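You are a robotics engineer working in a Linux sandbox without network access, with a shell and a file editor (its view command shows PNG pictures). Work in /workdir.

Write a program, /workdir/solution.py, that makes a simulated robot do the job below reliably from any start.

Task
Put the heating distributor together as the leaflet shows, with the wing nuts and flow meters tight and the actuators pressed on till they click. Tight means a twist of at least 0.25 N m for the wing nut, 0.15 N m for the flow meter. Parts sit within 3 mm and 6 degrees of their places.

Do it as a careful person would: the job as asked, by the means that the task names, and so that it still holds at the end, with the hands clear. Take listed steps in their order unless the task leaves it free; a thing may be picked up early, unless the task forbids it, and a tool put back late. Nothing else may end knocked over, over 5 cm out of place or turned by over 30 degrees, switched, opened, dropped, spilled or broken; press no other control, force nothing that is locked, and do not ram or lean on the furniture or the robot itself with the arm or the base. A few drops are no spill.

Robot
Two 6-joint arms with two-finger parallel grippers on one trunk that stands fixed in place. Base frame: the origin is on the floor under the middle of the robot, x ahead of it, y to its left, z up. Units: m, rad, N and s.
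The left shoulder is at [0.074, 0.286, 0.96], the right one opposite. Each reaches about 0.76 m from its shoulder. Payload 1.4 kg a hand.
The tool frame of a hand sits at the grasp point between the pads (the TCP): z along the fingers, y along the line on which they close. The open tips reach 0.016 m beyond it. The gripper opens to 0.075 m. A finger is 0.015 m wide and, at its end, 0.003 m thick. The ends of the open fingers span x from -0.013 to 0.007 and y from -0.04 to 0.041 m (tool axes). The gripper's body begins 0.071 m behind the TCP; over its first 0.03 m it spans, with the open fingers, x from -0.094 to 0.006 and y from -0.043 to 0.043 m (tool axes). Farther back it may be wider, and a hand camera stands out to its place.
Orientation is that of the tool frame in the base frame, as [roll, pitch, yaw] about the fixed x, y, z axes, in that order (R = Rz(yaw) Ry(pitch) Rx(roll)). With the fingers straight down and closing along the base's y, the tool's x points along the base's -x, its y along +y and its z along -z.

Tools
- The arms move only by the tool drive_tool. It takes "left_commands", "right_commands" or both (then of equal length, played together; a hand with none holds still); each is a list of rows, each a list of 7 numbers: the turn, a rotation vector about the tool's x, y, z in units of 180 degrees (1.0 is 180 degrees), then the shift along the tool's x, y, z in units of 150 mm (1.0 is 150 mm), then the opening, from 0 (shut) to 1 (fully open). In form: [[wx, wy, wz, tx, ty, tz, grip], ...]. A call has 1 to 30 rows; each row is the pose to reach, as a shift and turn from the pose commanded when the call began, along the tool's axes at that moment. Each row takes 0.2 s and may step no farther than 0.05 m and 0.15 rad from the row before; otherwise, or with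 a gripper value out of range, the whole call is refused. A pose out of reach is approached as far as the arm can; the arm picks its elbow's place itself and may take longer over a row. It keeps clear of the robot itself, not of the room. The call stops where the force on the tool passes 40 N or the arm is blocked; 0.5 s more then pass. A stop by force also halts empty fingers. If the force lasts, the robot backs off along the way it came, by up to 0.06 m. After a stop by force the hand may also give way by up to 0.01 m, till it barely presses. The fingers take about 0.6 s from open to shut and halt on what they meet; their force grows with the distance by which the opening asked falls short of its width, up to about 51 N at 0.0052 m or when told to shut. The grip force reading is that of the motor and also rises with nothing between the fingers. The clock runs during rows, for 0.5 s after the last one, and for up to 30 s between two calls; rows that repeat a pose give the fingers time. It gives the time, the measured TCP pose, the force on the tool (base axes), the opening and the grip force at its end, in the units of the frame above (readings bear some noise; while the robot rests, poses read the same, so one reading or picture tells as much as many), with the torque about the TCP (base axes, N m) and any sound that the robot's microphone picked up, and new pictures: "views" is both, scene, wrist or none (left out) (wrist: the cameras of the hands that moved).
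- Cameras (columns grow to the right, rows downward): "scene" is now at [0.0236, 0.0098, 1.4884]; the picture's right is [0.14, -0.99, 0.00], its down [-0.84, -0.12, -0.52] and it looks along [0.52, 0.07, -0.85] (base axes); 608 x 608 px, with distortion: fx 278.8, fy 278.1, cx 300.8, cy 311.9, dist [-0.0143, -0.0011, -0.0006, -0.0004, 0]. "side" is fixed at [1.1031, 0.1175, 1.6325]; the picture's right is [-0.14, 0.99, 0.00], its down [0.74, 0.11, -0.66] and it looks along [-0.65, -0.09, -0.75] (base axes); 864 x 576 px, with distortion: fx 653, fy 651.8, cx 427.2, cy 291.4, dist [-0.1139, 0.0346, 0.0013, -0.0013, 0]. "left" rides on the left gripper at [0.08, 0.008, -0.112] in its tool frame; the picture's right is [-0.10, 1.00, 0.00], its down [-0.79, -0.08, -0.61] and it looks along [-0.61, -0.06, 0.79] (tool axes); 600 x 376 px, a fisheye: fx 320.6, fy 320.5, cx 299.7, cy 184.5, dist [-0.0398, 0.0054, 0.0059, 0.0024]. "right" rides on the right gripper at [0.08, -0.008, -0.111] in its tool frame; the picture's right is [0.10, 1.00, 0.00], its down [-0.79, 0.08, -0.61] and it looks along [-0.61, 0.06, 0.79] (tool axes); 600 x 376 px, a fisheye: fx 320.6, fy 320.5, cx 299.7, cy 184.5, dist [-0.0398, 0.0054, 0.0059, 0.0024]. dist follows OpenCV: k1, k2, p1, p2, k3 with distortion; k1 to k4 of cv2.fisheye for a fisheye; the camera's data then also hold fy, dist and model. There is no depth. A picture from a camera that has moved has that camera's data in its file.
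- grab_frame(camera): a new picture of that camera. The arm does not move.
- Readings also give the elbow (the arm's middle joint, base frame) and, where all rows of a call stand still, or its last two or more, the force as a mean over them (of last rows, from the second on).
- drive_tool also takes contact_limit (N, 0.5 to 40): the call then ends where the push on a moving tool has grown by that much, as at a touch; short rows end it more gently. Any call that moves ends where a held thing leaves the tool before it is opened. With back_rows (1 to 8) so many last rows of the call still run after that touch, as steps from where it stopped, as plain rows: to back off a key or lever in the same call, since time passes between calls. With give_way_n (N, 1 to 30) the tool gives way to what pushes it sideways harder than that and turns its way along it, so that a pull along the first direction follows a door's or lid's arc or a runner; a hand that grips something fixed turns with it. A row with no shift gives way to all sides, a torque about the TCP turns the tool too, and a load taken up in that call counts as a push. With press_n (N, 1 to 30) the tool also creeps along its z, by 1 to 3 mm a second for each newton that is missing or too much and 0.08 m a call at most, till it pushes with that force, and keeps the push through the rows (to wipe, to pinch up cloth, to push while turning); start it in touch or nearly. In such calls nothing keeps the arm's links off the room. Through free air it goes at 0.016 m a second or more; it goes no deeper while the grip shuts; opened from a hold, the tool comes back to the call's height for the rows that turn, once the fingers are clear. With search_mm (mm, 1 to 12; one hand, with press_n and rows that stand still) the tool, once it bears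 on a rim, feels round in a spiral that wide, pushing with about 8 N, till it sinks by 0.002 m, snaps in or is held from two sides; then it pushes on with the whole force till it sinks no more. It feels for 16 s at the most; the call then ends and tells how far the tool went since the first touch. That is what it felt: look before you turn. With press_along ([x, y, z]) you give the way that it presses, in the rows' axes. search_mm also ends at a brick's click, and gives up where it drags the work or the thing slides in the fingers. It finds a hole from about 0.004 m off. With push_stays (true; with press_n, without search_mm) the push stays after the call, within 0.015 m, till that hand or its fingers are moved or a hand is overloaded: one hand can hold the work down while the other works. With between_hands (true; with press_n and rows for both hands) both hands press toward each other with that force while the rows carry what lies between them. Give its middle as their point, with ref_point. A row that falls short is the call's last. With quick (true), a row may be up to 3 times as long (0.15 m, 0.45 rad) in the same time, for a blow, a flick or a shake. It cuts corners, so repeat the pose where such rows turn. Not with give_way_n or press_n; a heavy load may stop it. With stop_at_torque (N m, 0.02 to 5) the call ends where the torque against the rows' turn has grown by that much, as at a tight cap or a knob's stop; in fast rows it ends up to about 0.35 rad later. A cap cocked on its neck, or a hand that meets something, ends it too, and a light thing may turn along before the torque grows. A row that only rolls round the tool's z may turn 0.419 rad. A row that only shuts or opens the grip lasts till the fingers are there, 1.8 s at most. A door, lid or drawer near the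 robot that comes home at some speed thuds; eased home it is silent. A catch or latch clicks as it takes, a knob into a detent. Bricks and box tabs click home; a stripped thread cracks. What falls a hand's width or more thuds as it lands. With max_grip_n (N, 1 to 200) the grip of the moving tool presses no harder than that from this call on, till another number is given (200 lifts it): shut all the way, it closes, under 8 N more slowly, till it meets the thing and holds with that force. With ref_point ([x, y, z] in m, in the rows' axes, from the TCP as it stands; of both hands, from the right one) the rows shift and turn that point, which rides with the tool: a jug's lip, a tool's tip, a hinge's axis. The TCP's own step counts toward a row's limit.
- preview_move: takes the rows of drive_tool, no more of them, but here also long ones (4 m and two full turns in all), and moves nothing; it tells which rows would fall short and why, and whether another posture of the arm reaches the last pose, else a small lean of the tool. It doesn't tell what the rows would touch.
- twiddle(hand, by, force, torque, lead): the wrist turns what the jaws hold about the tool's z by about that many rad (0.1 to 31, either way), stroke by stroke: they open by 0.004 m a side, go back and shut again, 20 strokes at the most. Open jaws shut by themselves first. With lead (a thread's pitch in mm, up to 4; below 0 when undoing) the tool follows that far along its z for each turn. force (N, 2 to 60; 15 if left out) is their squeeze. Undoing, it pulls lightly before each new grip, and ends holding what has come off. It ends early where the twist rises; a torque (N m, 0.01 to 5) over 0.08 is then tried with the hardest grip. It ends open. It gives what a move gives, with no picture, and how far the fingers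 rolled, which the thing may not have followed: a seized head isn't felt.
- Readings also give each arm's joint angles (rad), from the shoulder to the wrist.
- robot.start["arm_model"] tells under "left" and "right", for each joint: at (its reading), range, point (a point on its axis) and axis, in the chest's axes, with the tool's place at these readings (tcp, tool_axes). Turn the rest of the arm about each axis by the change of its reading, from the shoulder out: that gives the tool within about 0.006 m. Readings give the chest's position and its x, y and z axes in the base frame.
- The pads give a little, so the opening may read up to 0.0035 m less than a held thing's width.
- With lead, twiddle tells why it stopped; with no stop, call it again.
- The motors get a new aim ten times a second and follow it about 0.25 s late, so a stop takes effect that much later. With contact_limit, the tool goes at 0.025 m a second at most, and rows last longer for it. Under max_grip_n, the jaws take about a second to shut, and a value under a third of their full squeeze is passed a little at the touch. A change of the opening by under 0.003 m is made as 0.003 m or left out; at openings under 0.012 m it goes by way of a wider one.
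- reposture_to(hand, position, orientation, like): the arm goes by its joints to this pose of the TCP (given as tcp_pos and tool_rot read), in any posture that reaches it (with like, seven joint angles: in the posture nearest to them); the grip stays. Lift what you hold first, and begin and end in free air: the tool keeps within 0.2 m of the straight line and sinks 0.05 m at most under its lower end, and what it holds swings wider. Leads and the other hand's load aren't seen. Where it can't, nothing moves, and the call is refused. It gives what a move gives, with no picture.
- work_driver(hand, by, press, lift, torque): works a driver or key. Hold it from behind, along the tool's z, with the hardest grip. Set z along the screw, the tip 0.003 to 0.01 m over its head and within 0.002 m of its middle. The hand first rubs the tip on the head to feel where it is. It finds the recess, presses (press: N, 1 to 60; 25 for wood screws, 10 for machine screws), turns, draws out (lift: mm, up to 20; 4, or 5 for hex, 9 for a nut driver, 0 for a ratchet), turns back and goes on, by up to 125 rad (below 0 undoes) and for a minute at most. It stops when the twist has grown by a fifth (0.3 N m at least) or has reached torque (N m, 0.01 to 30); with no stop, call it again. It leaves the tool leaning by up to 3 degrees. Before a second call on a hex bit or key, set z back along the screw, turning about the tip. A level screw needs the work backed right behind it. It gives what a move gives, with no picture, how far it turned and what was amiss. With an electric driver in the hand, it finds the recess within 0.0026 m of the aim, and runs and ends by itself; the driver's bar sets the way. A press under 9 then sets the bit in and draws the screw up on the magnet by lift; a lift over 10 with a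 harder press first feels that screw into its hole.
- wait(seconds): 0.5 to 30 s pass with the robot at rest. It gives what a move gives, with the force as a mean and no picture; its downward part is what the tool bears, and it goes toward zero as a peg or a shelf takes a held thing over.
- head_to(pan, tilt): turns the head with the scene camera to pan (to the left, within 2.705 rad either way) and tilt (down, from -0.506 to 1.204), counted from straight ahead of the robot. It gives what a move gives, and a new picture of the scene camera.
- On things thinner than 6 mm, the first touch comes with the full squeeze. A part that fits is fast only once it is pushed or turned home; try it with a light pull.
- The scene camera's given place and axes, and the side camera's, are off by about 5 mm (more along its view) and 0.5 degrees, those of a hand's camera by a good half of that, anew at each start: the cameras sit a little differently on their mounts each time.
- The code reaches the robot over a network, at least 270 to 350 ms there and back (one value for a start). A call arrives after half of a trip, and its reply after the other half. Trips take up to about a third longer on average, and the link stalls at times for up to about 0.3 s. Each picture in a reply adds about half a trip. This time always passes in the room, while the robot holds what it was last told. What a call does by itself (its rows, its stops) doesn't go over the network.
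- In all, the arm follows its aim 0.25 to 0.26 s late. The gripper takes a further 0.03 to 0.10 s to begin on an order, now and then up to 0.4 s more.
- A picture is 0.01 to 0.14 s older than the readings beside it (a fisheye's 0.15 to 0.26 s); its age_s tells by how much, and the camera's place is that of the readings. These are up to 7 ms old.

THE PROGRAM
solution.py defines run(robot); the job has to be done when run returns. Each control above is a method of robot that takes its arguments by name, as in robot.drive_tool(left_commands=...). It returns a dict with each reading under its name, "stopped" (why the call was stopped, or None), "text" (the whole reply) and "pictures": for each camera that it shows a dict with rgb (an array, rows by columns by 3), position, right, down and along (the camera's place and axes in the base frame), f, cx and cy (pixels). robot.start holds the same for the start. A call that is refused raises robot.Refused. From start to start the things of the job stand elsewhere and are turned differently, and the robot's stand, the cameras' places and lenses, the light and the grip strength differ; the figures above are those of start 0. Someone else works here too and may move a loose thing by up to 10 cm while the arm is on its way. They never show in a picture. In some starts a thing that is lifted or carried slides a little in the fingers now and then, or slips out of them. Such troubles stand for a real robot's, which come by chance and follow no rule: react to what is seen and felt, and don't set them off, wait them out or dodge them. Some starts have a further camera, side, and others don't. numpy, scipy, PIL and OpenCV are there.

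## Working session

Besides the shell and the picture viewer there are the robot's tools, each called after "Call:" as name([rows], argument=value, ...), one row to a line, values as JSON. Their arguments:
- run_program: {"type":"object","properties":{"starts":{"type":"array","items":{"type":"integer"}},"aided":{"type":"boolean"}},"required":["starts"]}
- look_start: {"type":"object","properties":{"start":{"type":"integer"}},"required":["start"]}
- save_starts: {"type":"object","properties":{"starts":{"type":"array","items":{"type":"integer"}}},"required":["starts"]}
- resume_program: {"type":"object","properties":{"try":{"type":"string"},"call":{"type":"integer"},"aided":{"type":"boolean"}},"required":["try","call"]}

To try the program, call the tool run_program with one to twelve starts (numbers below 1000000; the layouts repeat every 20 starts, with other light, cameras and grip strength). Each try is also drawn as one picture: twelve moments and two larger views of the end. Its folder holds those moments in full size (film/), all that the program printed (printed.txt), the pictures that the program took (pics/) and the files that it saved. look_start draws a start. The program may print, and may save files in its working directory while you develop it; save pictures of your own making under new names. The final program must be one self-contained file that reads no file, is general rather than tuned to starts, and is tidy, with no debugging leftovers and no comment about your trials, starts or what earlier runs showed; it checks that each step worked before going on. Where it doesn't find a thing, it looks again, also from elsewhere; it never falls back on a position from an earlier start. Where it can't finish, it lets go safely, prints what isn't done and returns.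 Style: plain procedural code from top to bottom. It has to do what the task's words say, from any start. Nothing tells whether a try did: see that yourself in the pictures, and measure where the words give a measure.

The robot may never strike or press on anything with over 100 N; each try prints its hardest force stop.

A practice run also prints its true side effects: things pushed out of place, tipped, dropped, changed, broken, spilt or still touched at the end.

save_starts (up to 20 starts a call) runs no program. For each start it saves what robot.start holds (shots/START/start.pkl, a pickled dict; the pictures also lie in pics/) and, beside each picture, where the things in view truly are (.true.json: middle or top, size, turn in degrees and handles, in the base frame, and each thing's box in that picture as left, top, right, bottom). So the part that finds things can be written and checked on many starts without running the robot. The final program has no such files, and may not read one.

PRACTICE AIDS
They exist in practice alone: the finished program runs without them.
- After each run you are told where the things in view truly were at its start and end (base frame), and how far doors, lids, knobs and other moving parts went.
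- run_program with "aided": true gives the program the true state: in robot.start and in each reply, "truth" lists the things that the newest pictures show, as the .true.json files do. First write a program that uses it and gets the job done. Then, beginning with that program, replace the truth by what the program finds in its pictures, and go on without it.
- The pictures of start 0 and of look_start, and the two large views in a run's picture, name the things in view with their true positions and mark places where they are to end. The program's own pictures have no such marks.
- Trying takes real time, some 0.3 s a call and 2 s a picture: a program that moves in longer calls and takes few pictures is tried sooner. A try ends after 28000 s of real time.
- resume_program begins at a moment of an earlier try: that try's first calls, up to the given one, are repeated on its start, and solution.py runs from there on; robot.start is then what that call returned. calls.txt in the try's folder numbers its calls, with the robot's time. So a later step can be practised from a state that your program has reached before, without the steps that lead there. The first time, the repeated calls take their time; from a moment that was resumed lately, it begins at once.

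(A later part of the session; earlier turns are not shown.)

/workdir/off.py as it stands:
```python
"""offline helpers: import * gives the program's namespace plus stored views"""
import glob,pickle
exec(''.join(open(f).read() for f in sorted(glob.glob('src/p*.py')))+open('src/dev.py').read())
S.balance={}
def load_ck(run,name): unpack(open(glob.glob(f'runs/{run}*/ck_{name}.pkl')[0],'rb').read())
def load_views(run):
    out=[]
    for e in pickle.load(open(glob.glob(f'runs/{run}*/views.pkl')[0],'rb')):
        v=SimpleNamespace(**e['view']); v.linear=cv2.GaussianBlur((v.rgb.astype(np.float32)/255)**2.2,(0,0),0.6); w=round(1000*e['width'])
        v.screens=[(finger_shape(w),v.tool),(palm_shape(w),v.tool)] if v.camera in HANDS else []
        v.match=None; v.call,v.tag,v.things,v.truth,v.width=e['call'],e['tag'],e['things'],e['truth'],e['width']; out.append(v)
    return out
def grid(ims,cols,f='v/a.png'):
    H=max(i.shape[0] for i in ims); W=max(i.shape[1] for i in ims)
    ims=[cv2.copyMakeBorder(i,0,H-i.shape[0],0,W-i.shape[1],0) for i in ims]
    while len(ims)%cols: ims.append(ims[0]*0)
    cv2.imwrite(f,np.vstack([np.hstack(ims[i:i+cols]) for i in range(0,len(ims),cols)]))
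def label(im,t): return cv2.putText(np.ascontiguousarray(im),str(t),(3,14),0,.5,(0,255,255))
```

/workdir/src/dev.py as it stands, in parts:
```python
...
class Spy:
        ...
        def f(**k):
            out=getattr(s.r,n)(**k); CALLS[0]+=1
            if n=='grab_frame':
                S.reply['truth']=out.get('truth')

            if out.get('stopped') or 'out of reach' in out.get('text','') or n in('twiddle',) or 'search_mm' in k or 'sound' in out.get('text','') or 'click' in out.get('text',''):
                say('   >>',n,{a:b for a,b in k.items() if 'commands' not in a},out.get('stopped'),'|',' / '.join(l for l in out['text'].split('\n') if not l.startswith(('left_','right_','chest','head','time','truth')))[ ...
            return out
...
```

```bash
cd /workdir && cat src/p3b_match.py src/p3c_find.py src/p4_plan.py
```

```text
# ---------------------------------------------------------------- searching a picture for a shape

def matches(view):
    """How well each stuff explains each pixel, from 0 to 1."""
    if view.match is None:
        tint = tints(255 * view.linear ** (1 / 2.2))
        sample = tint[::4, ::4].reshape(-1, 3)
        woody = sample[(np.abs(sample - [0.14, -0.28, 4.8]) < [0.13, 0.14, 0.7]).all(1)]
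        if len(woody) > 1200 or view.camera not in S.balance:
            S.balance[view.camera] = np.median(np.vstack([woody, [0.12, -0.22, 4.8]]), 0).astype(np.float32)
        tint -= S.balance[view.camera]
        misfit = np.array([np.square((tint - mean) / spread) @ np.ones(3, np.float32) for mean, spread in zip(TINT, SPREAD)])
        view.match = np.exp((misfit.min(0) - misfit) / 4)
    return view.match


def gains(view, *left_out):
    """How much better each stuff explains each pixel than the table, the floor and the known things do.

    The hand's layer tells which pixels are not hidden by it.
    """
    rows, columns = view.rgb.shape[:2]
    at = np.stack(np.meshgrid(np.arange(1, columns + 2, 3), np.arange(1, rows + 2, 3)), -1)
    eye, directions = view.pose[:3, 3], rays(view, at.reshape(-1, 2))
    depth, stuff = cast(scene_around(view, *left_out), eye, directions)
    ground = eye + directions * (TABLE - eye[2]) / np.minimum(directions[:, 2:], -1e-3)
    stuff[np.isinf(depth) & (on_map(S.table, ground) < -0.01)] = STEEL
    stuff = stuff.reshape(at.shape[:2]).repeat(3, 0).repeat(3, 1)[:rows, :columns]
    match = matches(view)
    explained = np.max([match[k] * cv2.dilate(np.uint8(stuff == k), np.ones((3, 3))) for k in np.unique(stuff)], 0)
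    gain = np.where(stuff == WOOD, match - explained, np.maximum(match - 1.4 * explained, -0.4) * (stuff != HAND))
    gain[HAND] = stuff != HAND
    return np.pad(gain[:, 1:-1, 1:-1], ((0, 0), (1, 1), (1, 1)))


def template(view, form, where):
    """Points on a shape and just round it as the camera sees it, with their stuffs and weights."""
    eye, corners = view.pose[:3, 3], apply(where, form.corners)
    ahead = corners.mean(0) - eye
    across = unit(np.cross(ahead, where[:3, np.argmax(form.high - form.low)] + 0.01 * Z))
    axes = np.array([across, unit(np.cross(ahead, across))])
    flat = (corners - eye) @ axes.T * (ahead @ ahead / np.maximum((corners - eye) @ ahead, 0.3 * ahead @ ahead))[:, None]
    pitch = np.sqrt(np.prod(np.ptp(flat, axis=0)) / 500)
    grid = np.stack(np.meshgrid(*[np.arange(low - 3 * pitch, high + 3 * pitch, pitch)
                                  for low, high in zip(flat.min(0), flat.max(0))]), -1)
    directions = unit(ahead + grid.reshape(-1, 2) @ axes)
    depth, stuff = cast([(form, where)], eye, directions)
    spread = cv2.dilate(stuff.reshape(grid.shape[:2]).astype(np.uint8), np.ones((5, 5))).ravel()
    inside, ring = stuff != WOOD, (stuff == WOOD) & (spread != WOOD)
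    stuff = np.where(inside, stuff, spread)
    weight = inside / np.sqrt(np.bincount(stuff[inside], minlength=len(TINT)) + 1)[stuff]
    weight = 0.6 * weight / weight.sum() - 0.4 * ring / ring.sum()
    points = eye + directions * np.where(np.isfinite(depth), depth, ahead @ ahead / (directions @ ahead))[:, None]
    return points[weight != 0], stuff[weight != 0], weight[weight != 0]


def slide(view, gain, form, guess, reach, count):
    """The best score, at most 1, of a pose slid over the table by up to `reach`, and that pose."""
    points, stuff, weight = template(view, form, guess)
    sight = unit(points.mean(0) - view.pose[:3, 3])
    ahead, sag = unit(sight * [1, 1, 0]), 0.15 * (view.camera in HANDS) * np.hypot(*sight[:2])
    ways = reach * np.array([np.cross(Z, ahead), (sag * Z - sight[2] * ahead) / np.hypot(sight[2], np.sqrt(0.15 * sag))])
    anchors = pixels(view, points + (np.array(list(itertools.product((-1, 0, 1), repeat=2))) @ ways)[:, None])
    steps = np.linspace(-1, 1, count)
    blend = np.column_stack([steps * (steps - 1) / 2, 1 - steps ** 2, steps * (steps + 1) / 2])
    column, row = np.moveaxis(np.rint(np.tensordot(np.kron(blend, blend), anchors, 1)).astype(int), -1, 0)
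    row, column = row.clip(0, gain.shape[1] - 1), column.clip(0, gain.shape[2] - 1)
    scores = gain[stuff, row, column] @ weight / np.maximum(0.5, gain[HAND, row, column] @ weight.clip(0) / 0.6) ** 0.7
    return scores.max(), pose(steps[list(divmod(scores.argmax(), count))] @ ways) @ guess


def search(view, gain, form, guesses, reach, turn):
    """The best (score, pose) near guesses that lie `turn` apart in heading."""
    stride = 0.3 * np.sort(form.high - form.low)[1]
    found = [slide(view, gain, form, guess, reach, 2 * int(reach / stride + 0.99) + 1) for guess in guesses]
    for keep, part in ((4, 1 / 3), (1, 1 / 9)):
        found = [slide(view, gain, form, turned_about(where, centre_of(form, where), k * part * turn), 4 * part * stride, 9)
                 for _, where in sorted(found, key=lambda pair: -pair[0])[:keep] for k in (-1, 0, 1)]
    return max(found, key=lambda pair: pair[0])


# ---------------------------------------------------------------- finding things

ON_SIDE = np.array([[0, 0, 1], [1, 0, 0], [0, 1, 0.0]])
BARS, SMALL = ('red bar', 'blue bar'), ('nut', 'meter', 'actuator')
# For each kind: how many there are, the stuff and size of the patch that marks one, and how far off its middle may be.
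KINDS = {'stand': (1, BLUE, 0.03, 0.07), 'leaflet': (1, WHITE, 0.09, 0.12), 'red bar': (1, BRASS, 0.05, 0.12),
         'blue bar': (1, BRASS, 0.05, 0.12), 'rest': (1, BEECH, 0.05, 0.06), 'holder': (1, BEECH, 0.03, 0.035),
         'strap': (2, STEEL, 0.015, 0.05), 'actuator': (3, WHITE, 0.013, 0.015), 'meter': (3, RED, 0.008, 0.014),
         'nut': (2, STEEL, 0.008, 0.012)}
CELL = 0.003
GROUND = np.stack(np.meshgrid(np.arange(0.1, 0.95, CELL), np.arange(-0.7, 1.0, CELL), [TABLE], indexing='ij'), -1)[:, :, 0]


def postures(kind):
    """The ways in which a thing comes to rest, the usual one first: rotations and heights of its origin."""
    high = SHAPES[kind].high
    if kind in BARS:
        return [(np.eye(3), 0.047), (spin(0, np.pi / 2), 0.023), (spin(0, -np.pi / 2), 0.023)]
    if kind in SMALL:
        return [(ON_SIDE, high[1]), (np.eye(3), 0), (spin(0, np.pi), high[2])][:2 if kind == 'meter' else 3]
    if kind == 'strap':
        return [(np.eye(3), 0), (spin(1, np.pi), high[2]), (spin(1, np.pi / 2), high[0])]
    return [(np.eye(3), 0)]


def laid(kind, centre, azimuth, posture=0, level=TABLE):
    """Pose of a thing at rest with its middle over a point."""
    rotation, height = postures(kind)[posture]
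    rotation = spin(2, azimuth) @ rotation
    return pose(np.r_[(centre - centre_of(SHAPES[kind], pose(rotation=rotation)))[:2], level + height], rotation)


def fallen(kind, where):
    """A guess at where a thing lies that fell from a pose."""
    return laid(kind, centre_of(SHAPES[kind], where), heading(where[:3, 2 if kind in SMALL else 0]))


def from_above(view, picture, height=0.0):
    """A picture laid out over the cells of the ground."""
    points = GROUND + Z * height
    return cv2.remap(picture, pixels(view, points).astype(np.float32), None, cv2.INTER_LINEAR) * in_frame(view, points, 1)


def on_map(cells, points):
    index = np.rint((points[..., :2] - GROUND[0, 0, :2]) / CELL).astype(int).clip(0, np.array(cells.shape) - 1)
    return cells[index[..., 0], index[..., 1]]


def opened(cells, size):
    return ndimage.maximum_filter(ndimage.minimum_filter(cells, round(size / CELL)), round(size / CELL))


def map_table(view):
    """Note for each cell of the ground how far inside the table's front and left edges it lies."""
    wood = from_above(view, matches(view)[WOOD])

    def profile(direction, cells):
        depth = GROUND @ direction - (GROUND[cells] @ direction).min()
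        return depth, np.bincount((depth[cells] / CELL).astype(int), wood[cells] - 0.12)

    def rise(turn):
        return ndimage.gaussian_filter1d(profile(spin(2, turn)[:, 0], near)[1], 2, order=1, mode='nearest')

    near = (np.linalg.norm(GROUND[..., :2] - [0.3, 0], axis=-1) < 0.6) & (GROUND[..., 0] < 0.6)
    turn = max(np.arange(-0.3, 0.31, 0.01), key=lambda angle: rise(angle).max())
    behind = profile(spin(2, turn)[:, 0], near)[0] - CELL * rise(turn).argmax() - 0.011
    along, amount = profile(spin(2, turn)[:, 1], (behind > 0) & (behind < 0.55))
    fall = ndimage.gaussian_filter1d(amount, 2, order=1) * (np.abs(np.arange(len(amount)) - np.cumsum(amount).argmax()) < 18)
    S.table = np.minimum(behind, CELL * fall.argmin() - along)


def patches(view, gain, kind, count):
    """Where patches of a kind's stuff and size lie on the table within the arms' work, the clearest first."""
    _, stuff, size, _ = KINDS[kind]
    above = from_above(view, gain[stuff].clip(0, 1) ** 3, min(0.1, SHAPES[kind].high[2]) / 2)
    clear = ndimage.gaussian_filter(above, size / CELL) - ndimage.gaussian_filter(above, 2.5 * size / CELL)
    peaks = (clear == ndimage.maximum_filter(clear, int(3 * size / CELL))) & (clear > 0.003) & (S.table > (-0.05 if kind in BARS else 0.003))
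    spots = GROUND[peaks][np.argsort(-clear[peaks])]
    spots = spots[spots[:, 0] < (0.95 if kind == 'leaflet' else 0.88)]
    for stand in things_of('stand'):
        spots = spots[np.abs(spots[:, 1] - stand.pose[1, 3]) < {'leaflet': 0.3, 'holder': 0.45}.get(kind, 0.62)]
    for leaflet in things_of('leaflet'):
        inside = apply(inverse(leaflet.pose), spots)
        spots = spots[(np.abs(inside[:, 0]) > 0.22) | (inside[:, 1] < 0.005)]
    return list(spots[:count]) + [middle(bar) for bar in things_of(*BARS) if kind in BARS and bar.place is None]


def match_at(view, gain, kind, centre, reach, ways=(0,)):
    """The best (score, pose) of a kind near a point, in any heading."""
    count = 64 if kind in BARS else 18 if kind in SMALL else 32
    guesses = [laid(kind, centre, 2 * np.pi * k / count, posture) for k in range(count) for posture in ways]
    guesses = [guess for guess in guesses if kind != 'leaflet' or guess[0, 1] > 0.85]
    return search(view, gain, SHAPES[kind], guesses, reach, 2 * np.pi / count)


def candidates(view, kind, count, ways=(0,), left_out=()):
    """Distinct (score, pose) pairs of a kind in a picture, the best first."""
    gain, kept = gains(view, *left_out), []
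    found = [match_at(view, gain, kind, spot, KINDS[kind][3], ways) for spot in patches(view, gain, kind, count)]
    for score, where in sorted(found, key=lambda pair: -pair[0]):
        if all(np.linalg.norm(centre_of(SHAPES[kind], where) - centre_of(SHAPES[kind], other)) > 0.02 for _, other in kept):
            kept.append((score, where))
    return kept


def survey(view):
    """Take stock of the table from the head's picture."""
    map_table(view)
    for kind in ('stand', 'leaflet'):
        thing = add_thing(kind, candidates(view, kind, 3)[0][1])
        thing.pose = fit_thing(view, thing, (0.01, 0.01, 1e-4, 1e-4, 1e-4, 0.06), (6, 4, 3, 2, 2)).pose
    for _ in BARS:
        found = [(*pair, kind) for kind in BARS if not things_of(kind) for pair in candidates(view, kind, 3, range(3))]
        _, where, kind = max(found, key=lambda entry: entry[0])
        add_thing(kind, where)
    beneath = [levelled(bar.pose) @ pose((0, y, 0)) for bar in things_of(*BARS) for y in (-0.044, 0.044)]
    add_thing('rest', search(view, gains(view), SHAPES['rest'], beneath, 0.01, 0.1)[1])
    for kind in ('holder', 'strap', 'actuator', 'meter', 'nut'):
        for _, where in candidates(view, kind, KINDS[kind][0] + 5)[:KINDS[kind][0]]:
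            add_thing(kind, where)


def map_clutter(view):
    """Note for each cell of the ground how far it is from anything big that is no part of this job."""
    foreign = from_above(view, np.float32((gains(view)[:HAND].max(0) > 0.5) & (matches(view)[WOOD] < 0.25))) > 0.5
    pieces = ndimage.label(opened(~opened(~foreign, 0.015) & (S.table > 0), 0.033))[0]
    S.clutter = CELL * ndimage.distance_transform_edt((pieces == 0) | (np.bincount(pieces.ravel())[pieces] * CELL ** 2 < 0.003))


def in_sight(view, thing, where):
    """The share of a thing at a pose that a picture would show."""
    points = apply(where, load_points(thing.kind))[::3]
    sight = points - view.pose[:3, 3]
    hidden = cast(scene_around(view, thing), view.pose[:3, 3], unit(sight))[0] < np.linalg.norm(sight, axis=1) - 0.008
    return np.mean(in_frame(view, points) & ~hidden)


def confirm(view, gain, thing, guess):
    """Fit a thing that rests at about a guessed pose, and rate the fit; 1 or more is convincing."""
    up = np.abs(guess[2, :3])
    doubt = np.r_[0.004 - 0.001 * up, (0.045 if thing.kind in BARS else 0.015) + 0.08 * up]
    found = fit_thing(view, thing, doubt, (8, 5, 3, 2, 2), guess)
    found.score = slide(view, gain, thing.shape, found.pose, 0, 1)[0] / max(0.45, in_sight(view, thing, found.pose)) ** 0.3
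    found.rating = min(found.share / 0.4, found.hits / 22, found.score / (0.1 if thing.kind in BARS else 0.3),
                       (found.share + found.score) / (0.8 if thing.kind in BARS else 1))
    return found


def track(view, thing):
    """Refit a thing in a close picture. Returns whether it still lies about where it was."""
    gain = gains(view, thing)
    found = confirm(view, gain, thing, thing.pose)
    if found.rating < 1.2:
        guesses = [turned_about(thing.pose, middle(thing), turn) for turn in (-0.15, 0, 0.15)]
        other = confirm(view, gain, thing, search(view, gain, thing.shape, guesses, 0.01, 0.15)[1])
        found = other if other.rating > found.rating + 0.15 else found
    say('track', thing.kind, '%.2f %.2f %d' % (found.share, found.score, found.hits), err(thing.pose, found.pose))
    if found.rating >= 0.7:
        thing.pose = found.pose
    return found.rating >= 0.7


def locate(view, thing):
    """Find a loose thing in a hand's picture. Returns whether it lies there, or close by."""
    gain, centre = gains(view, thing), middle(thing)
    found = confirm(view, gain, thing, thing.pose)
    for way in range(len(postures(thing.kind))):
        if found.rating < 1.3 or thing.seen == 1 and way == 0:
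            spots = [centre] + [spot for spot in patches(view, gain, thing.kind, 4) if 0.02 < np.linalg.norm(spot - centre) < 0.15]
            for spot in spots:
                other = confirm(view, gain, thing, match_at(view, gain, thing.kind, spot, max(0.025, KINDS[thing.kind][3]), [way])[1])
                if other.rating >= 1 and (found.rating < 1 or other.share + other.score > found.share + found.score + 0.1):
                    found = other
    say('locate', thing.kind, '%.2f %.2f %d' % (found.share, found.score, found.hits), err(thing.pose, found.pose))
    if found.rating >= 1:
        thing.pose, thing.seen = found.pose, np.linalg.norm(found.pose[:3, 3] - view.pose[:3, 3])
    return found.rating >= 1


def observe(view, *left_out):
    """Refit the loose things that a hand's picture shows better than earlier ones did."""
    for thing in things_of('holder', 'strap', *BARS, *SMALL):
        distance = np.linalg.norm(middle(thing) - view.pose[:3, 3])
        if thing.place is None and thing not in left_out + (S.arm[view.camera].load,):
            if distance < min(0.4, thing.seen - 0.03) and in_sight(view, thing, thing.pose) > 0.8:
                locate(view, thing)
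# ---------------------------------------------------------------- keeping clear

PARKED = {hand: np.array([yaw, -0.3, 1.9, 1.1, 0, 0]) for hand, yaw in zip(HANDS, (1.3, -1.3))}


def hand_points(width):
    """Points on the hand at an opening, and the room that each needs."""
    return hand_points_mm(3 * int(np.ceil(width / 0.003 - 0.01)))


@functools.lru_cache(None)
def hand_points_mm(width):
    fingers = skin(finger_shape(width), 0.005)
    tips = [(x, side * (width / 2000 + y), z) for side in (-1, 1) for x, y, z in ((.006, .003, .016), (-.0075, .002, .0145))]
    fingers = np.vstack([fingers, tips])
    body = np.vstack([skin(palm_shape(width), 0.016), skin(CAMERA, 0.016)])
    return np.vstack([fingers, body]), np.r_[0.001 + 0.05 * (0.016 - fingers[:, 2]), np.full(len(body), 0.007)]


@functools.lru_cache(None)
def load_points(kind):
    return skin(SHAPES[kind], 0.012 if 'bar' in kind else 0.006)


def arm_points(hand, q, width):
    tool, points, _ = chain(hand, q)
    near, room = hand_points(width)
    links = [np.linspace(points[2], points[3], 8), np.linspace(points[3], points[4], 3),
             np.linspace(points[4], apply(tool, (-0.044, 0, -0.125)), 3)]
    return np.vstack([apply(tool, near)] + links), np.r_[room, np.full(14, 0.045)]


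def spare(form, points, room, enough=0.03):
    """The least spare room between a shape and points in its frame."""
    near = np.maximum(form.low - points, points - form.high).max(1) - room < enough
    if not near.any():
        return enough
    beyond = points[near] @ form.planes[:, :3].T + form.planes[:, 3]
    return min(enough, (np.maximum.reduceat(beyond, form.first, axis=1).min(1) - room[near]).min())


def gap(points, room, left_out=(), enough=0.03, floor=TABLE):
    """The least spare room between points and the table, the trunk and the things."""
    room = np.broadcast_to(room, len(points))
    least = min((points[:, 2] - room).min() - floor, spare(TRUNK, points, room + 0.012, enough))
    least = min(least, (np.maximum(on_map(S.clutter, points), points[:, 2] - TABLE - 0.04) - room).min())
    low, high = points.min(0) - room.max() - enough, points.max(0) + room.max() + enough
    for thing in S.things:
        corners = apply(thing.pose, thing.shape.corners)
        if (corners.max(0) > low).all() and (corners.min(0) < high).all() and thing not in left_out:
            least = spare(thing.shape, (points - thing.pose[:3, 3]) @ thing.pose[:3, :3], room, least)
    return least


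def lies_free(thing, where):
    """Whether a thing can be laid down at a pose."""
    points = apply(where, load_points(thing.kind))
    feet = points[points[:, 2] < TABLE + 0.012]
    return on_map(S.table, feet).min() > 0.005 and gap(points + Z * np.clip(TABLE + 0.013 - points[:, 2:], 0, 1), 0.012, [thing]) > 0


def free_spots(thing):
    """Places on the table, near an arm, with nothing close by."""
    spots = np.array(list(itertools.product(np.arange(0.22, 0.66, 0.025), np.arange(-0.5, 0.7, 0.035), [TABLE + 0.03])))
    return [spot for spot in spots[on_map(S.table, spots) > 0.02] if min(radius(hand, spot) for hand in HANDS) < 0.58
            and gap(spot[None] - 0.0001 * Z, 0.029, [thing]) > 0]


def arm_gap(hand, q, width, left_out=()):
    return gap(*arm_points(hand, q, width), left_out)


def travel_gap(hand, q):
    """Spare room round the arm and its load."""
    arm = S.arm[hand]
    if arm.load is None:
        return arm_gap(hand, q, max(arm.width, opening(hand)))
    points, room = arm_points(hand, q, opening(hand))
    carried = apply(forward(hand, q) @ arm.hold, load_points(arm.load.kind))
    return gap(np.vstack([points, carried]), np.r_[room, np.full(len(carried), 0.002)], [arm.load])


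def sweep(hand, start, goal, stride):
    """Evenly spaced joint positions after `start` up to `goal`, with the tool about `stride` apart."""
    count = int(max(np.abs(goal - start) * [0.5, 0.4, 0.35, 0.3, 0.25, 0.25]) / stride) + 1
    return list(np.linspace(start, goal, count + 1)[1:])


def route(hand, goal, margin=0.02):
    """Corners of a way to a joint position that keeps `margin` clear, or as clear as its ends are."""
    start = joints(hand)
    ends = [(forward(hand, q)[:3, 3], travel_gap(hand, q) - 0.002) for q in (start, goal)]

    def passable(a, b):
        for q in sweep(hand, a, b, 0.015):
            point = forward(hand, q)[:3, 3]
            if travel_gap(hand, q) < min([margin] + [spare + 8 * margin * np.linalg.norm(point - end) for end, spare in ends]):
                return False
        return True

    def ways_out(q):
        tool = forward(hand, q)
        outs = [solve_joints(hand, lifted(backed(tool, back), up), 0.05)
                for back, up in ((0, 0.04), (0.05, 0), (0, 0.09), (0.06, 0.06), (0, 0.15), (0.1, 0.1))]
        outs += [q + [0, -0.4, 0.3, 0, 0, 0], q + [0, -0.7, 0.5, 0, 0, 0]]
        return [q] + [out for out in outs if out is not None and slack(hand, out) > 0.05 and passable(q, out)]

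    if passable(start, goal):
        return [start, goal]
    pairs = sorted(itertools.product(ways_out(start), ways_out(goal)),
                   key=lambda pair: np.abs(np.diff([start, *pair, goal], axis=0)).max(1).sum())
    for a, b in pairs:
        if passable(a, b):
            return [start, a, b, goal]
    for a, b in pairs[::-1] * 3:
        between = (a + b) / 2 + S.random.normal(0, 0.3, 6) + [0, -0.3, 0, 0, 0, 0]
        if slack(hand, between) > 0.05 and passable(a, between) and passable(between, b):
            return [start, a, between, b, goal]
    if margin > 0.005:
        return route(hand, goal, margin / 2)
    raise Setback('no clear way for the %s arm' % hand)


def travel(hand, goal, margin=0.02, width=None):
    """Go to a joint position, round whatever is in the way."""
    arm = S.arm[hand]
    if goal is not PARKED[hand]:
        park(HANDS[hand == 'left'])
    corners = route(hand, goal, margin)
    stride = 0.035 if arm.load is None else 0.022
    path = [q for a, b in zip(corners, corners[1:]) if b is not a for q in sweep(hand, a, b, stride)]
    if not follow(hand, path[:-1] + sweep(hand, ([corners[0]] + path)[-2], goal, stride / 2.5), width):
        raise Setback('the %s arm was stopped on its way' % hand)


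def park(hand):
    if np.abs(joints(hand) - PARKED[hand]).max() > 0.2:
        travel(hand, PARKED[hand], 0.028)
```

```bash
cd /workdir && cat src/p5_calib.py src/dev.py build.py rl.sh sv.py
```

```text
# ---------------------------------------------------------------- calibration on the stand

def viewpoint(hand, target, distance, roll, tilt, swing=0.0):
    """Joint position with a point in the open part of the hand camera's picture, or None."""
    rotation = pointing(bearing(hand, target) + swing, tilt, roll)
    sight = np.array([0.08, 0, -0.112]) + distance * unit(np.array([-0.33, 0, 1]))
    return solve_joints(hand, pose(target - rotation @ sight, rotation), 0.2)


def refit_arms(sightings):
    """Find each arm's joint offsets and base pose, and the stand's place, that explain the pictures of it best."""
    stand = things_of('stand')[0]
    spread = np.r_[np.tile([10, 7, 9, 60, 35, 60, 3, 3, 3, 4, 7], 2), 8, 8, 15] / 1000
    usual = np.array([0, 0.3, 1.6, 1.24, 0, 0])

    def misfit(unknown):
        values = unknown * spread
        for hand, own in zip(HANDS, values[:22].reshape(2, 11)):
            arm = S.arm[hand]
            arm.offset, arm.base = own[:6] + [0, 0.007, 0, 0, 0, 0], from_vector([0, 0, 0, own[9], own[10] - 0.013, 0])
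            arm.base[:3, 3] = own[6:9] + (as_read(hand, usual) - forward(hand, usual + arm.offset))[:3, 3]
        stand.pose = S.stand_seen @ from_vector([values[22], values[23], 0, 0, 0, values[24]])
        rows = [unknown]
        for view, seen, weight in sightings:
            hand = view.camera
            camera = forward(hand, view.joints + offsets(hand, view.joints)) @ S.arm[hand].mount @ view.mount
            rows.append(weight @ to_vector(inverse(camera @ seen) @ stand.pose))
        return np.concatenate(rows)

    misfit(least_squares(misfit, np.zeros(25), loss='soft_l1', f_scale=2).x)


def sight_stand(view, stand, unsure):
    """Fit the stand in a hand picture; while `unsure`, from guesses all round its expected place."""
    turns = [(0, 0)] + [(a, b) for a in (-0.11, 0, 0.11) for b in (-0.11, 0, 0.11) if unsure and (a or b)]
    fits = []
    for a, b in turns:
        guess = view.pose @ from_vector([0, 0, 0, a, b, 0]) @ inverse(view.pose) @ stand.pose
        sighting = (view, stand.shape, np.eye(4), view.screens)
        fits.append(fit([sighting], guess, [0.02] * 3 + [0.06] * 3, (24, 20, 16, 12, 8, 5, 3, 2, 2)))
        if fits[-1].share > 0.6:
            break
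    return max(fits, key=lambda found: found.hits)


def calibrate():
    """Learn where the hands truly are from pictures of the stand's coloured panels and of the fingers."""
    stand, sightings = things_of('stand')[0], []
    S.stand_seen = stand.pose
    for hand in sorted(HANDS, key=lambda name: radius(name, stand.pose[:3, 3])):
        views = []
        for roll, swing in [(0, 0), (0.7, 0.4), (1.5, -0.3), (0.4, -0.5), (-0.4, 0.5), (-1.5, 0.3), (-0.8, -0.4),
                            (0, 0.1), (1, 0), (-1, 0), (0.2, 0.3), (-0.2, -0.3)]:
            tilts = np.arange(0, 1.3, 0.15)[::1 if len(views) % 2 else -1]
            spots = (viewpoint(hand, stand.pose[:3, 3], distance, roll, tilt, swing)
                     for distance in (0.27, 0.32, 0.38, 0.45) for tilt in tilts)
            least = 0.05 if len(views) < 2 else 0.025
            q = next((q for q in spots if q is not None and gap(*arm_points(hand, q, 0.075), enough=0.06) > least), None)
            if q is None or len(views) == 8:
                continue
            travel(hand, q, 0.028)
            view = look(hand)
            found = sight_stand(view, stand, len(views) < 3)
            snap(view, 'cal')
            if found.share > 0.4 and found.hits > 60:
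                spread = 4 * np.linalg.inv(found.information) + np.diag(np.square([0.0012] * 3 + [0.005] * 3))
                sightings.append((view, inverse(view.pose) @ found.pose, np.linalg.cholesky(np.linalg.inv(spread)).T))
                views.append(view)
                refit_arms(sightings)
        if len(views) < 3:
            raise Setback('the %s camera could not make out the stand' % hand)
        for view in views:
            view.pose = view.mount
        fingers = [(view, view.screens[0][0], np.eye(4), [(view.screens[1][0], np.eye(4))]) for view in views]
        S.arm[hand].mount = inverse(fit(fingers, np.eye(4), [0.002] * 3 + [0.004] * 3, (10, 8, 5, 3, 2, 2)).pose)
        refit_arms(sightings)


def look_at(target, roll, distance):
    """A picture of a place from the nearer hand, or None if it cannot get there."""
    hand = min(HANDS, key=lambda name: radius(name, target))
    for farther, tilt in itertools.product((0, 0.06, 0.14), (0, 0.2, 0.4, 0.6, 0.8)):
        q = viewpoint(hand, target, distance + farther, roll, tilt)
        if q is not None and arm_gap(hand, q, 0.075) > 0.025:
            travel(hand, q, 0.028, 0.075)
            return look(hand)
    return None


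def inspect(thing):
    """Look at a loose thing from close by, from several sides if need be. Returns whether it is there."""
    for roll in (0, 1.5, -1.5):
        view = look_at(middle(thing), roll, 0.28 if thing.kind in BARS else 0.22)
        if view:
            there = locate(view, thing)
            observe(view, thing)
            snap(view, 'inspect')
            if there or in_sight(view, thing, thing.pose) > 0.9 and roll:
                return there
    return False


def find_again(thing):
    """Search for a thing that is not where it was: from the head, then with the hands all over the table."""
    ways, last = range(len(postures(thing.kind))), middle(thing)
    for hand in HANDS:
        park(hand)
    view = look('scene')
    snap(view, 'again')
    for _, where in candidates(view, thing.kind, 6, ways, [thing])[:3]:
        thing.pose, thing.seen = where, 1.0
        if inspect(thing):
            return
    spots = np.array(list(itertools.product(np.arange(0.28, 0.8, 0.12), np.arange(-0.45, 0.8, 0.17), [TABLE])))
    for spot in sorted(spots[on_map(S.table, spots) > 0], key=lambda spot: np.linalg.norm(spot - last))[:20]:
        view = look_at(spot, 0, 0.26)
        for _, where in candidates(view, thing.kind, 3, ways, [thing]) if view else []:
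            thing.pose, thing.seen = where, 1.0
            if locate(view, thing):
                return
    raise Setback('the %s is nowhere to be seen' % thing.kind)


def get_bearings():
    """Find everything from the head, calibrate the arms on the stand, then look closely at each part."""
    for hand in HANDS:
        follow(hand, sweep(hand, joints(hand), PARKED[hand], 0.035))
    S.reply = S.robot.head_to(pan=0.2, tilt=1.0)
    view = look('scene')
    survey(view)
    map_clutter(view)
    snap(view, 'head')
    calibrate()
    stand = things_of('stand')[0]
    S.head = stand.pose @ inverse(S.stand_seen)
    view.pose = S.head @ view.pose
    for thing in S.things:
        thing.pose = thing.pose if thing is stand else S.head @ thing.pose
    map_table(view)
    map_clutter(view)
    for thing in sorted(things_of('strap', *BARS, *SMALL), key=lambda thing: middle(thing)[1]):
        if thing.seen > 0.33:
            inspect(thing)


# ======================================================== development aids
import pickle, base64, zlib, time, sys, traceback
np.set_printoptions(precision=4,suppress=True,linewidth=170)
LOGF=None
def say(*a):
    global LOGF
    if LOGF is None: LOGF=open('log.txt','w')
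    print('[%d t%.0f]'%(CALLS[0],S.reply['time']),*a,file=LOGF); LOGF.flush()
CALLS=[0]; VIEWS=[]
class Spy:
    def __init__(s,r): s.r=r; s.start=r.start; s.Refused=r.Refused
    def __getattr__(s,n):
        def f(**k):
            out=getattr(s.r,n)(**k); CALLS[0]+=1
            if n=='grab_frame':
                S.reply['truth']=out.get('truth')

            if out.get('stopped') or 'out of reach' in out.get('text','') or n in('twiddle',) or 'search_mm' in k or 'sound' in out.get('text','') or 'click' in out.get('text',''):
                say('   >>',n,{a:b for a,b in k.items() if 'commands' not in a},out.get('stopped'),'|',' / '.join(l for l in out['text'].split('\n') if not l.startswith(('left_','right_','chest','head','time','truth')))[:600])
            return out
        return f
def mm(v): return (np.array(v)*1000).round(1)
def deg(v): return np.degrees(v).round(1)
def err(a,b):
    return '%s mm %s deg'%(mm(b[:3,3]-a[:3,3]),deg(Rotation.from_matrix(b[:3,:3]@a[:3,:3].T).as_rotvec()))
def force(h): return S.reply.get(h+'_mean force',S.reply[h+'_ft_force']),S.reply[h+'_wrist_torque']
def draw(view,scene,scale=1.0,others=None):
    im=cv2.resize(view.rgb[:,:,::-1],None,fx=scale,fy=scale,interpolation=cv2.INTER_CUBIC)
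    for k,(m,T) in enumerate(scene):
        e=outline(view,m,T,view.screens+[s for j,s in enumerate(scene) if j!=k])[0]
        for u,v in pixels(view,apply(T,e[:,:3])).reshape(-1,2):
            cv2.circle(im,(int(((u+.5)*scale-.5)*16),int(((v+.5)*scale-.5)*16)),9,(0,255,0),-1,cv2.LINE_AA,4)
    return im
def snap(view,tag):
    VIEWS.append(dict(call=CALLS[0],tag=tag,view={k:v for k,v in vars(view).items() if k not in('linear','screens','match')},width=opening(view.camera) if view.camera in HANDS else 0,
        things=[(t.kind,t.pose.copy()) for t in S.things if t.kind in SHAPES],truth=S.reply.get('truth')))
def checkpoint(name):
    keep={k:v for k,v in vars(S).items() if k not in('robot','reply','things','arm')}
    keep['things']=[{k:v for k,v in vars(t).items() if k!='shape'} for t in S.things]
    keep['arm']={h:SimpleNamespace(**{**vars(a),'load':None if a.load is None else S.things.index(a.load)}) for h,a in S.arm.items()}
    for k in('table','clutter'): keep[k]=keep[k].clip(-.1,.1).astype(np.float16)
    pickle.dump((CALLS[0],keep),open('ck_%s.pkl'%name,'wb')); say('checkpoint',name)
def unpack(raw):
    CALLS[0],keep=pickle.loads(raw); S.balance={}; vars(S).update(keep); S.things=[]
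    for k in('table','clutter'):
        if k in keep: setattr(S,k,keep[k].astype(float))
    for t in keep['things']:
        t=t if isinstance(t,dict) else vars(t)
        if t['kind'] in SHAPES: vars(add_thing(t['kind'],t['pose'])).update({k:v for k,v in t.items() if k!='shape'})
    for a in S.arm.values():
        a.base=getattr(a,'base',pose(getattr(a,'shift',np.zeros(3)))); a.load=None if a.load is None else S.things[a.load]
def restore(robot,blob):
    unpack(zlib.decompress(base64.b64decode(blob))); S.robot=robot; S.reply=robot.start
NAMES={'distributor stand':'stand','red flow bar':'red bar','blue return bar':'blue bar','clamp strap':'strap','wing nut':'nut','flow meter':'meter','valve actuator':'actuator','meter holder':'holder','bar rest':'rest'}
def truth(kind=None):
    T=S.reply.get('truth') or []
    return [(t['name'],t['centre'],t['yaw'],t['tilt']) for t in T if kind is None or NAMES.get(t['name'])==kind]
def run(robot):
    robot=Spy(robot)
    try:
        if RESUME: restore(robot,RESUME)
        else: begin(robot)
        main()
    except Exception:
        say(traceback.format_exc()); print(traceback.format_exc()[-600:])
    finally:
        pickle.dump(VIEWS,open('views.pkl','wb'))
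_follow=follow
def follow(hand,path,width=None,free=True,**o):
    q0=joints(hand); r=_follow(hand,path,width,free,**o)
    if VERB[0]: say('    follow',len(path),'want',mm(path[-1]-q0),'miss',mm(joints(hand)-path[-1]),err(forward(hand,path[-1]),tool_pose(hand)),force(hand)[0])
    return r
VERB=[1]
def near(thing):
    t=min(truth(thing.kind),key=lambda t:np.linalg.norm(np.array(t[1])-middle(thing)),default=None)
    return t and t[1:]
def check(h,thing,tag):
    view=look(h); locate_load(view); locate_stand(view); snap(view,tag); say(tag,mm((inverse(things_of('stand')[0].pose)@thing.pose)[:3,3]),'tilt',deg(thing.pose[:2,2]),near(thing),truth('stand') and truth('stand')[0][1:3])
VERB[0]=0
"""build.py EXPFILE [RUN CHECKPOINT]: development build of solution.py"""
import sys,glob,base64,zlib,pickle
src=''.join(open(f).read() for f in sorted(glob.glob('src/p*.py')))+open('src/dev.py').read()
blob=''
if len(sys.argv)>2:
    f=glob.glob(f'runs/{sys.argv[2]}*/ck_{sys.argv[3]}.pkl')[0]; raw=open(f,'rb').read()
    blob=base64.b64encode(zlib.compress(raw)).decode(); print(f,'call',pickle.loads(raw)[0])
open('solution.py','w').write(src+'RESUME=%r\n'%blob+open(sys.argv[1]).read())
#!/bin/sh
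# rl.sh RUN [from-call]: condensed log
cut -c1-${3:-190} /workdir/runs/$1*/log.txt | sed 's/deg \[.*//; s/np.float64//g' | awk -v n=${2:-0} '{c=substr($1,2)+0; if(c>=n || substr($1,1,1)!="[") print}' | grep -v -e '] load' -e '] stand' -e '] hover' -e '] rim' -e '] LAND' -e 'at grasp'
"""sv.py RUN cols scale [tags/indices]: stored views with the models drawn in"""
from off import *
V=load_views(sys.argv[1]); cols=int(sys.argv[2]); sc=float(sys.argv[3]); sel=sys.argv[4:]
crop=None
if sel and sel[0].startswith('crop='): crop=[int(int(a)*sc) for a in sel[0][5:].split(',')]; sel=sel[1:]
plain='plain' in sel; sel=[a for a in sel if a!='plain']
ims=[]
for i,v in enumerate(V):
    if sel and v.tag not in sel and 'c%d'%v.call not in sel and str(i) not in sel: continue
    im=draw(v,[] if plain else [(SHAPES[k],P) for k,P in v.things],sc)
    if crop: im=im[crop[1]:crop[3],crop[0]:crop[2]]
    ims.append(label(im,'%d c%d %s'%(i,v.call,v.tag)))
grid(ims,cols); print(len(V),len(ims))
```

```bash
cd /workdir && ./rl.sh 033 258 200 | head -90
```

```text
[258 t511] placed ([0.521, 0.104, 0.822], 94.0, 0)
[258 t511] checkpoint strap
[258 t511] plan nut left 1 0.0 0.041 45.0 cam True [0.5057 0.3126 0.8466] 4.0
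[261 t522] track nut 0.55 0.48 62 [ 1.7 -1.   1. ] mm [-0.2 -0.  -0.2] deg
[264 t526] track nut 0.48 0.34 52 [-0.3  0.1  0.5] mm [-0.1  0.1  1. ] deg
[267 t532] touch [ 0.6  2.4 -1.6] mm [0.3 0.2 0.2] deg table 1.4 seen 2.0 ([-0.8, 1.7, 5.3], [0.05, -0.1, 0.03])
[268 t532] track nut 0.53 0.34 62 [-0.9 -0.6 -1.9] mm [-0.2 -0.1  0.8] deg
[268 t532] seen 0.1 ([0.288, -0.12, 0.748], 139.0, 90)
[269 t537] closed 0.0099 27.8 ([-2.7, 1.7, -1.0], [-0.07, 0.06, 0.02])
[270 t538] SETBACK the fingers missed the nut
[270 t538] plan nut left 1 0.0 0.041 45.0 cam True [0.5057 0.3126 0.8466] 4.0
[272 t541] track nut 0.27 0.17 31 [ 4.8 -9.8  0.8] mm [0.  0.1 8. ] deg
[272 t541] SETBACK the nut is not where it was
[277 t560] locate nut 0.66 0.77 77 [ 3.7 -5.8 -1.6] mm [  0.5   0.  -33.3] deg
[277 t560] plan nut right 2 0.0 0.041 0.0 cam False [ 0.295  -0.2656  0.7483] 8.0
[279 t566] track nut 0.78 0.59 90 [ 0.6 -3.3 -0.2] mm [-0.1 -0.2  8.5] deg
[283 t572] track nut 0.78 0.62 83 [0.9 0.7 0. ] mm [ 0.  -0.   0.4] deg
[285 t576] touch [ 1.1  0.4 -2.4] mm [ 0.3 -0.3 -0. ] deg table -0.9 seen 0.4 ([-5.8, -7.2, 3.8], [0.08, 0.07, 0.0])
[286 t576] track nut 0.75 0.58 79 [ 0.  0. -1.] mm [-0.  -0.  -0.3] deg
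[286 t576] seen -0.6 ([0.346, -0.008, 0.748], 133.0, 90)
[287 t581] closed 0.0 12.4 ([-0.7, -0.4, 0.2], [0.03, -0.02, 0.01])
[288 t582] SETBACK the fingers missed the nut
[288 t582] plan nut right 2 0.0 0.041 0.0 cam False [ 0.295  -0.2656  0.7483] 8.0
[290 t586] track nut 0.30 0.36 34 [-10.7 -10.2  -1.3] mm [  0.   -0.  -13.3] deg
[290 t586] SETBACK the nut is not where it was
[292 t589] locate nut 0.57 0.46 68 [-14.5  -5.1  -2.2] mm [  0.2   0.  -32.5] deg
[292 t589] locate holder 0.74 0.71 96 [-0.1 -0.3 -2.2] mm [-0.5  0.2  0.1] deg
[292 t589] plan nut right 2 0.0 0.0212 0.0 cam False [0.2897 0.0158 0.7483] 9.5
[294 t596] track nut 0.54 0.82 61 [ 1.9 -1.6  6.1] mm [0.4 0.1 5.8] deg
[296 t599] track nut 0.62 0.83 69 [ 1.1 -2.   3.3] mm [0.3 0.  0.2] deg
[300 t606] touch [-2.1 -2.  -6.6] mm [-0.4  0.5  0.3] deg table 3.4 seen 7.8 ([0.5, -0.7, 3.0], [-0.09, 0.03, 0.05])
[301 t606] track nut 0.57 0.73 64 [ 0.3 -0.9  0.9] mm [0.2 0.  0.4] deg
[301 t606] seen 8.8 ([0.294, -0.133, 0.748], 114.0, 90)
[302 t610] closed 0.0141 29.4 ([-0.9, -1.8, -0.4], [0.06, -0.02, -0.02])
[303 t611] SETBACK the fingers missed the nut
[303 t611] plan nut left 1 0.0 0.041 54.7 cam True [0.5207 0.1032 0.847 ] 6.0
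[308 t635] track nut 0.23 0.33 26 [-0.6  5.8  0.8] mm [-0.1 -0.   9.1] deg
[308 t635] SETBACK the nut is not where it was
[308 t635] Traceback (most recent call last):
  File "solution.py", line 1688, in run
    main()
    ~~~~^^
  File "solution.py", line 1716, in main
    fit_part('nut')
    ~~~~~~~~^^^^^^^
  File "solution.py", line 1623, in fit_part
    raise Setback('the %s could not be fitted' % kind)
<run_path>.Setback: the nut could not be fitted
```

```bash
cd /workdir && python3 sv.py 033 3 2.0 crop=170,130,430,376 c264 c268 c272 c283 c286 c290 c296 c301
```

```text
61 5
```

View /workdir/v/a.png

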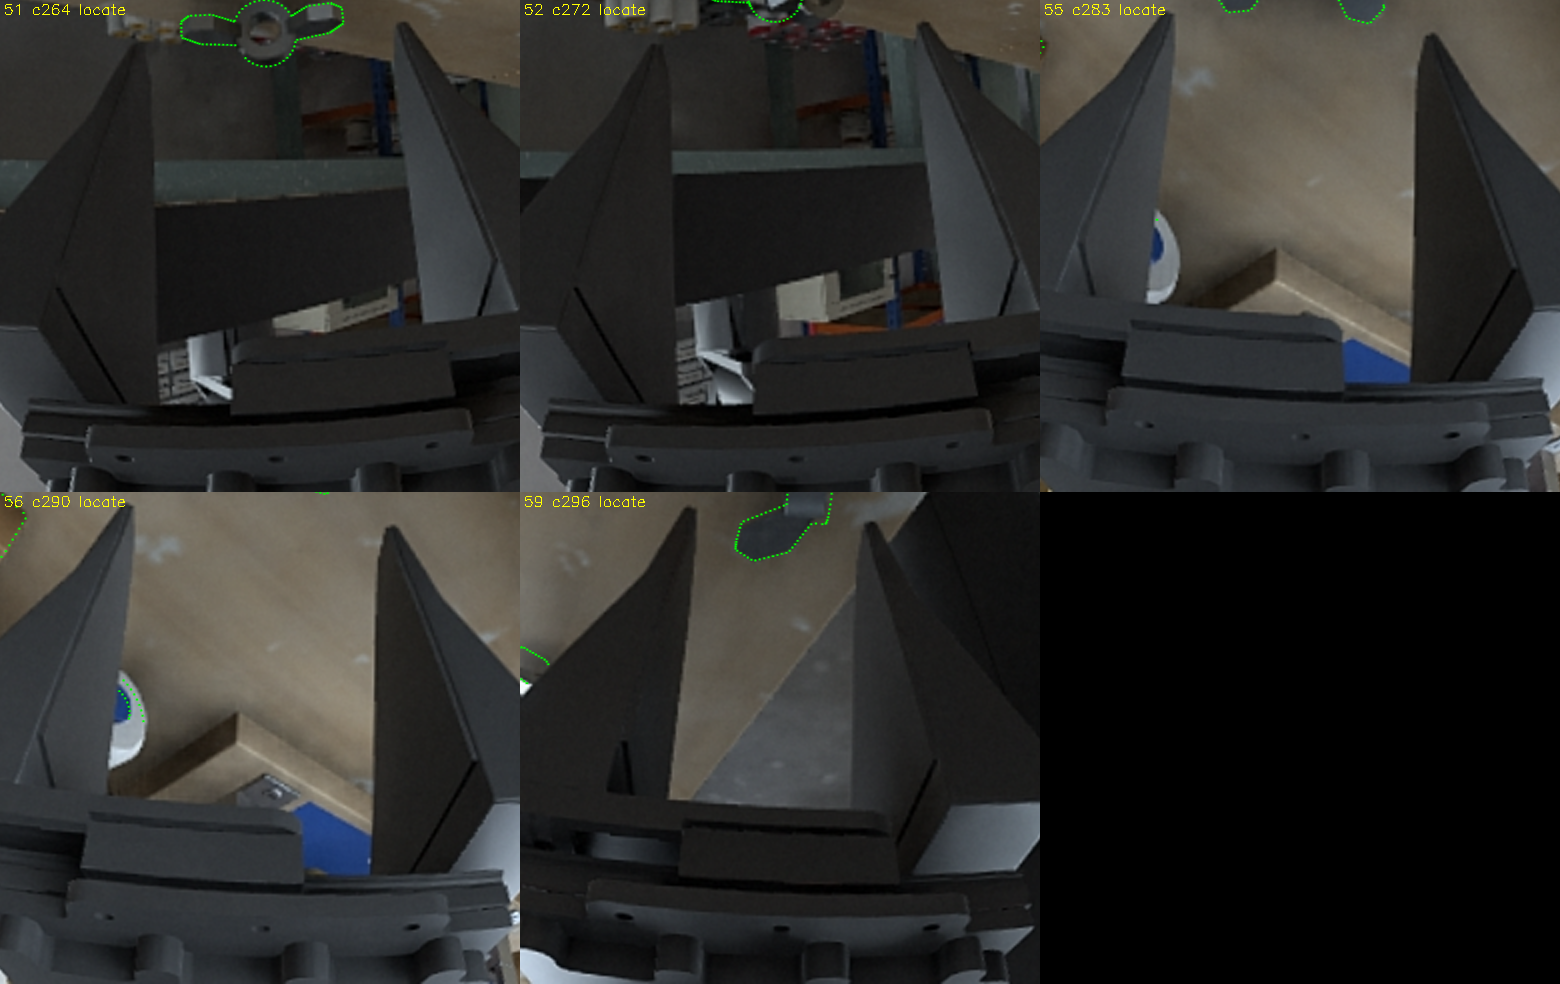

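```bash
cd /workdir && ls runs/033*/ && ls runs/033*/pics | tail -20 && sed -n 262,290p runs/033*/calls.txt | cut -c1-200; cat off.py
```

```text
calls.txt
ck_blue.pkl
ck_red.pkl
ck_strap.pkl
film
film.png
log.txt
pics
printed.txt
solution.py
views.pkl
320_right.json
320_right.png
322_right.json
322_right.png
326_right.json
326_right.png
329_right.json
329_right.png
333_right.json
333_right.png
336_right.json
336_right.png
338_right.json
338_right.png
340_right.json
340_right.png
345_right.json
345_right.png
353_left.json
353_left.png
262 524.8 s drive_tool
263 526.2 s drive_tool
264 526.6 s grab_frame
265 529.0 s drive_tool
266 530.5 s drive_tool
267 532.4 s drive_tool
268 532.8 s grab_frame
269 536.7 s drive_tool
270 538.5 s drive_tool
271 541.0 s drive_tool
272 541.4 s grab_frame
273 549.0 s drive_tool
274 551.7 s drive_tool
275 558.6 s drive_tool
276 560.1 s drive_tool
277 560.4 s grab_frame
278 565.6 s drive_tool
279 566.0 s grab_frame
280 568.7 s drive_tool
281 570.1 s drive_tool
282 571.6 s drive_tool
283 571.9 s grab_frame
284 574.1 s drive_tool
285 576.0 s drive_tool
286 576.4 s grab_frame
287 580.6 s drive_tool
288 582.5 s drive_tool
289 585.5 s drive_tool
290 585.9 s grab_frame
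"""offline helpers: import * gives the program's namespace plus stored views"""
import glob,pickle
exec(''.join(open(f).read() for f in sorted(glob.glob('src/p*.py')))+open('src/dev.py').read())
S.balance={}
def load_ck(run,name): unpack(open(glob.glob(f'runs/{run}*/ck_{name}.pkl')[0],'rb').read())
def load_views(run):
    out=[]
    for e in pickle.load(open(glob.glob(f'runs/{run}*/views.pkl')[0],'rb')):
        v=SimpleNamespace(**e['view']); v.linear=cv2.GaussianBlur((v.rgb.astype(np.float32)/255)**2.2,(0,0),0.6); w=round(1000*e['width'])
        v.screens=[(finger_shape(w),v.tool),(palm_shape(w),v.tool)] if v.camera in HANDS else []
        v.match=None; v.call,v.tag,v.things,v.truth,v.width=e['call'],e['tag'],e['things'],e['truth'],e['width']; out.append(v)
    return out
def grid(ims,cols,f='v/a.png'):
    H=max(i.shape[0] for i in ims); W=max(i.shape[1] for i in ims)
    ims=[cv2.copyMakeBorder(i,0,H-i.shape[0],0,W-i.shape[1],0) for i in ims]
    while len(ims)%cols: ims.append(ims[0]*0)
    cv2.imwrite(f,np.vstack([np.hstack(ims[i:i+cols]) for i in range(0,len(ims),cols)]))
def label(im,t): return cv2.putText(np.ascontiguousarray(im),str(t),(3,14),0,.5,(0,255,255))
```

```bash
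cd /workdir && python3 -c "
from off import *
fs=sorted(glob.glob('runs/033*/pics/*.png'))[-14:]
print(fs)
ims=[label(cv2.resize(cv2.imread(f)[40:220,180:420],None,fx=2,fy=2,interpolation=cv2.INTER_CUBIC),f[-14:]) for f in fs[:12]]
grid(ims,4)
"
```

```text
['runs/033_start13/pics/302_left.png', 'runs/033_start13/pics/305_left.png', 'runs/033_start13/pics/310_left.png', 'runs/033_start13/pics/314_left.png', 'runs/033_start13/pics/320_right.png', 'runs/033_start13/pics/322_right.png', 'runs/033_start13/pics/326_right.png', 'runs/033_start13/pics/329_right.png', 'runs/033_start13/pics/333_right.png', 'runs/033_start13/pics/336_right.png', 'runs/033_start13/pics/338_right.png', 'runs/033_start13/pics/340_right.png', 'runs/033_start13/pics/345_right.png', 'runs/033_start13/pics/353_left.png']
```

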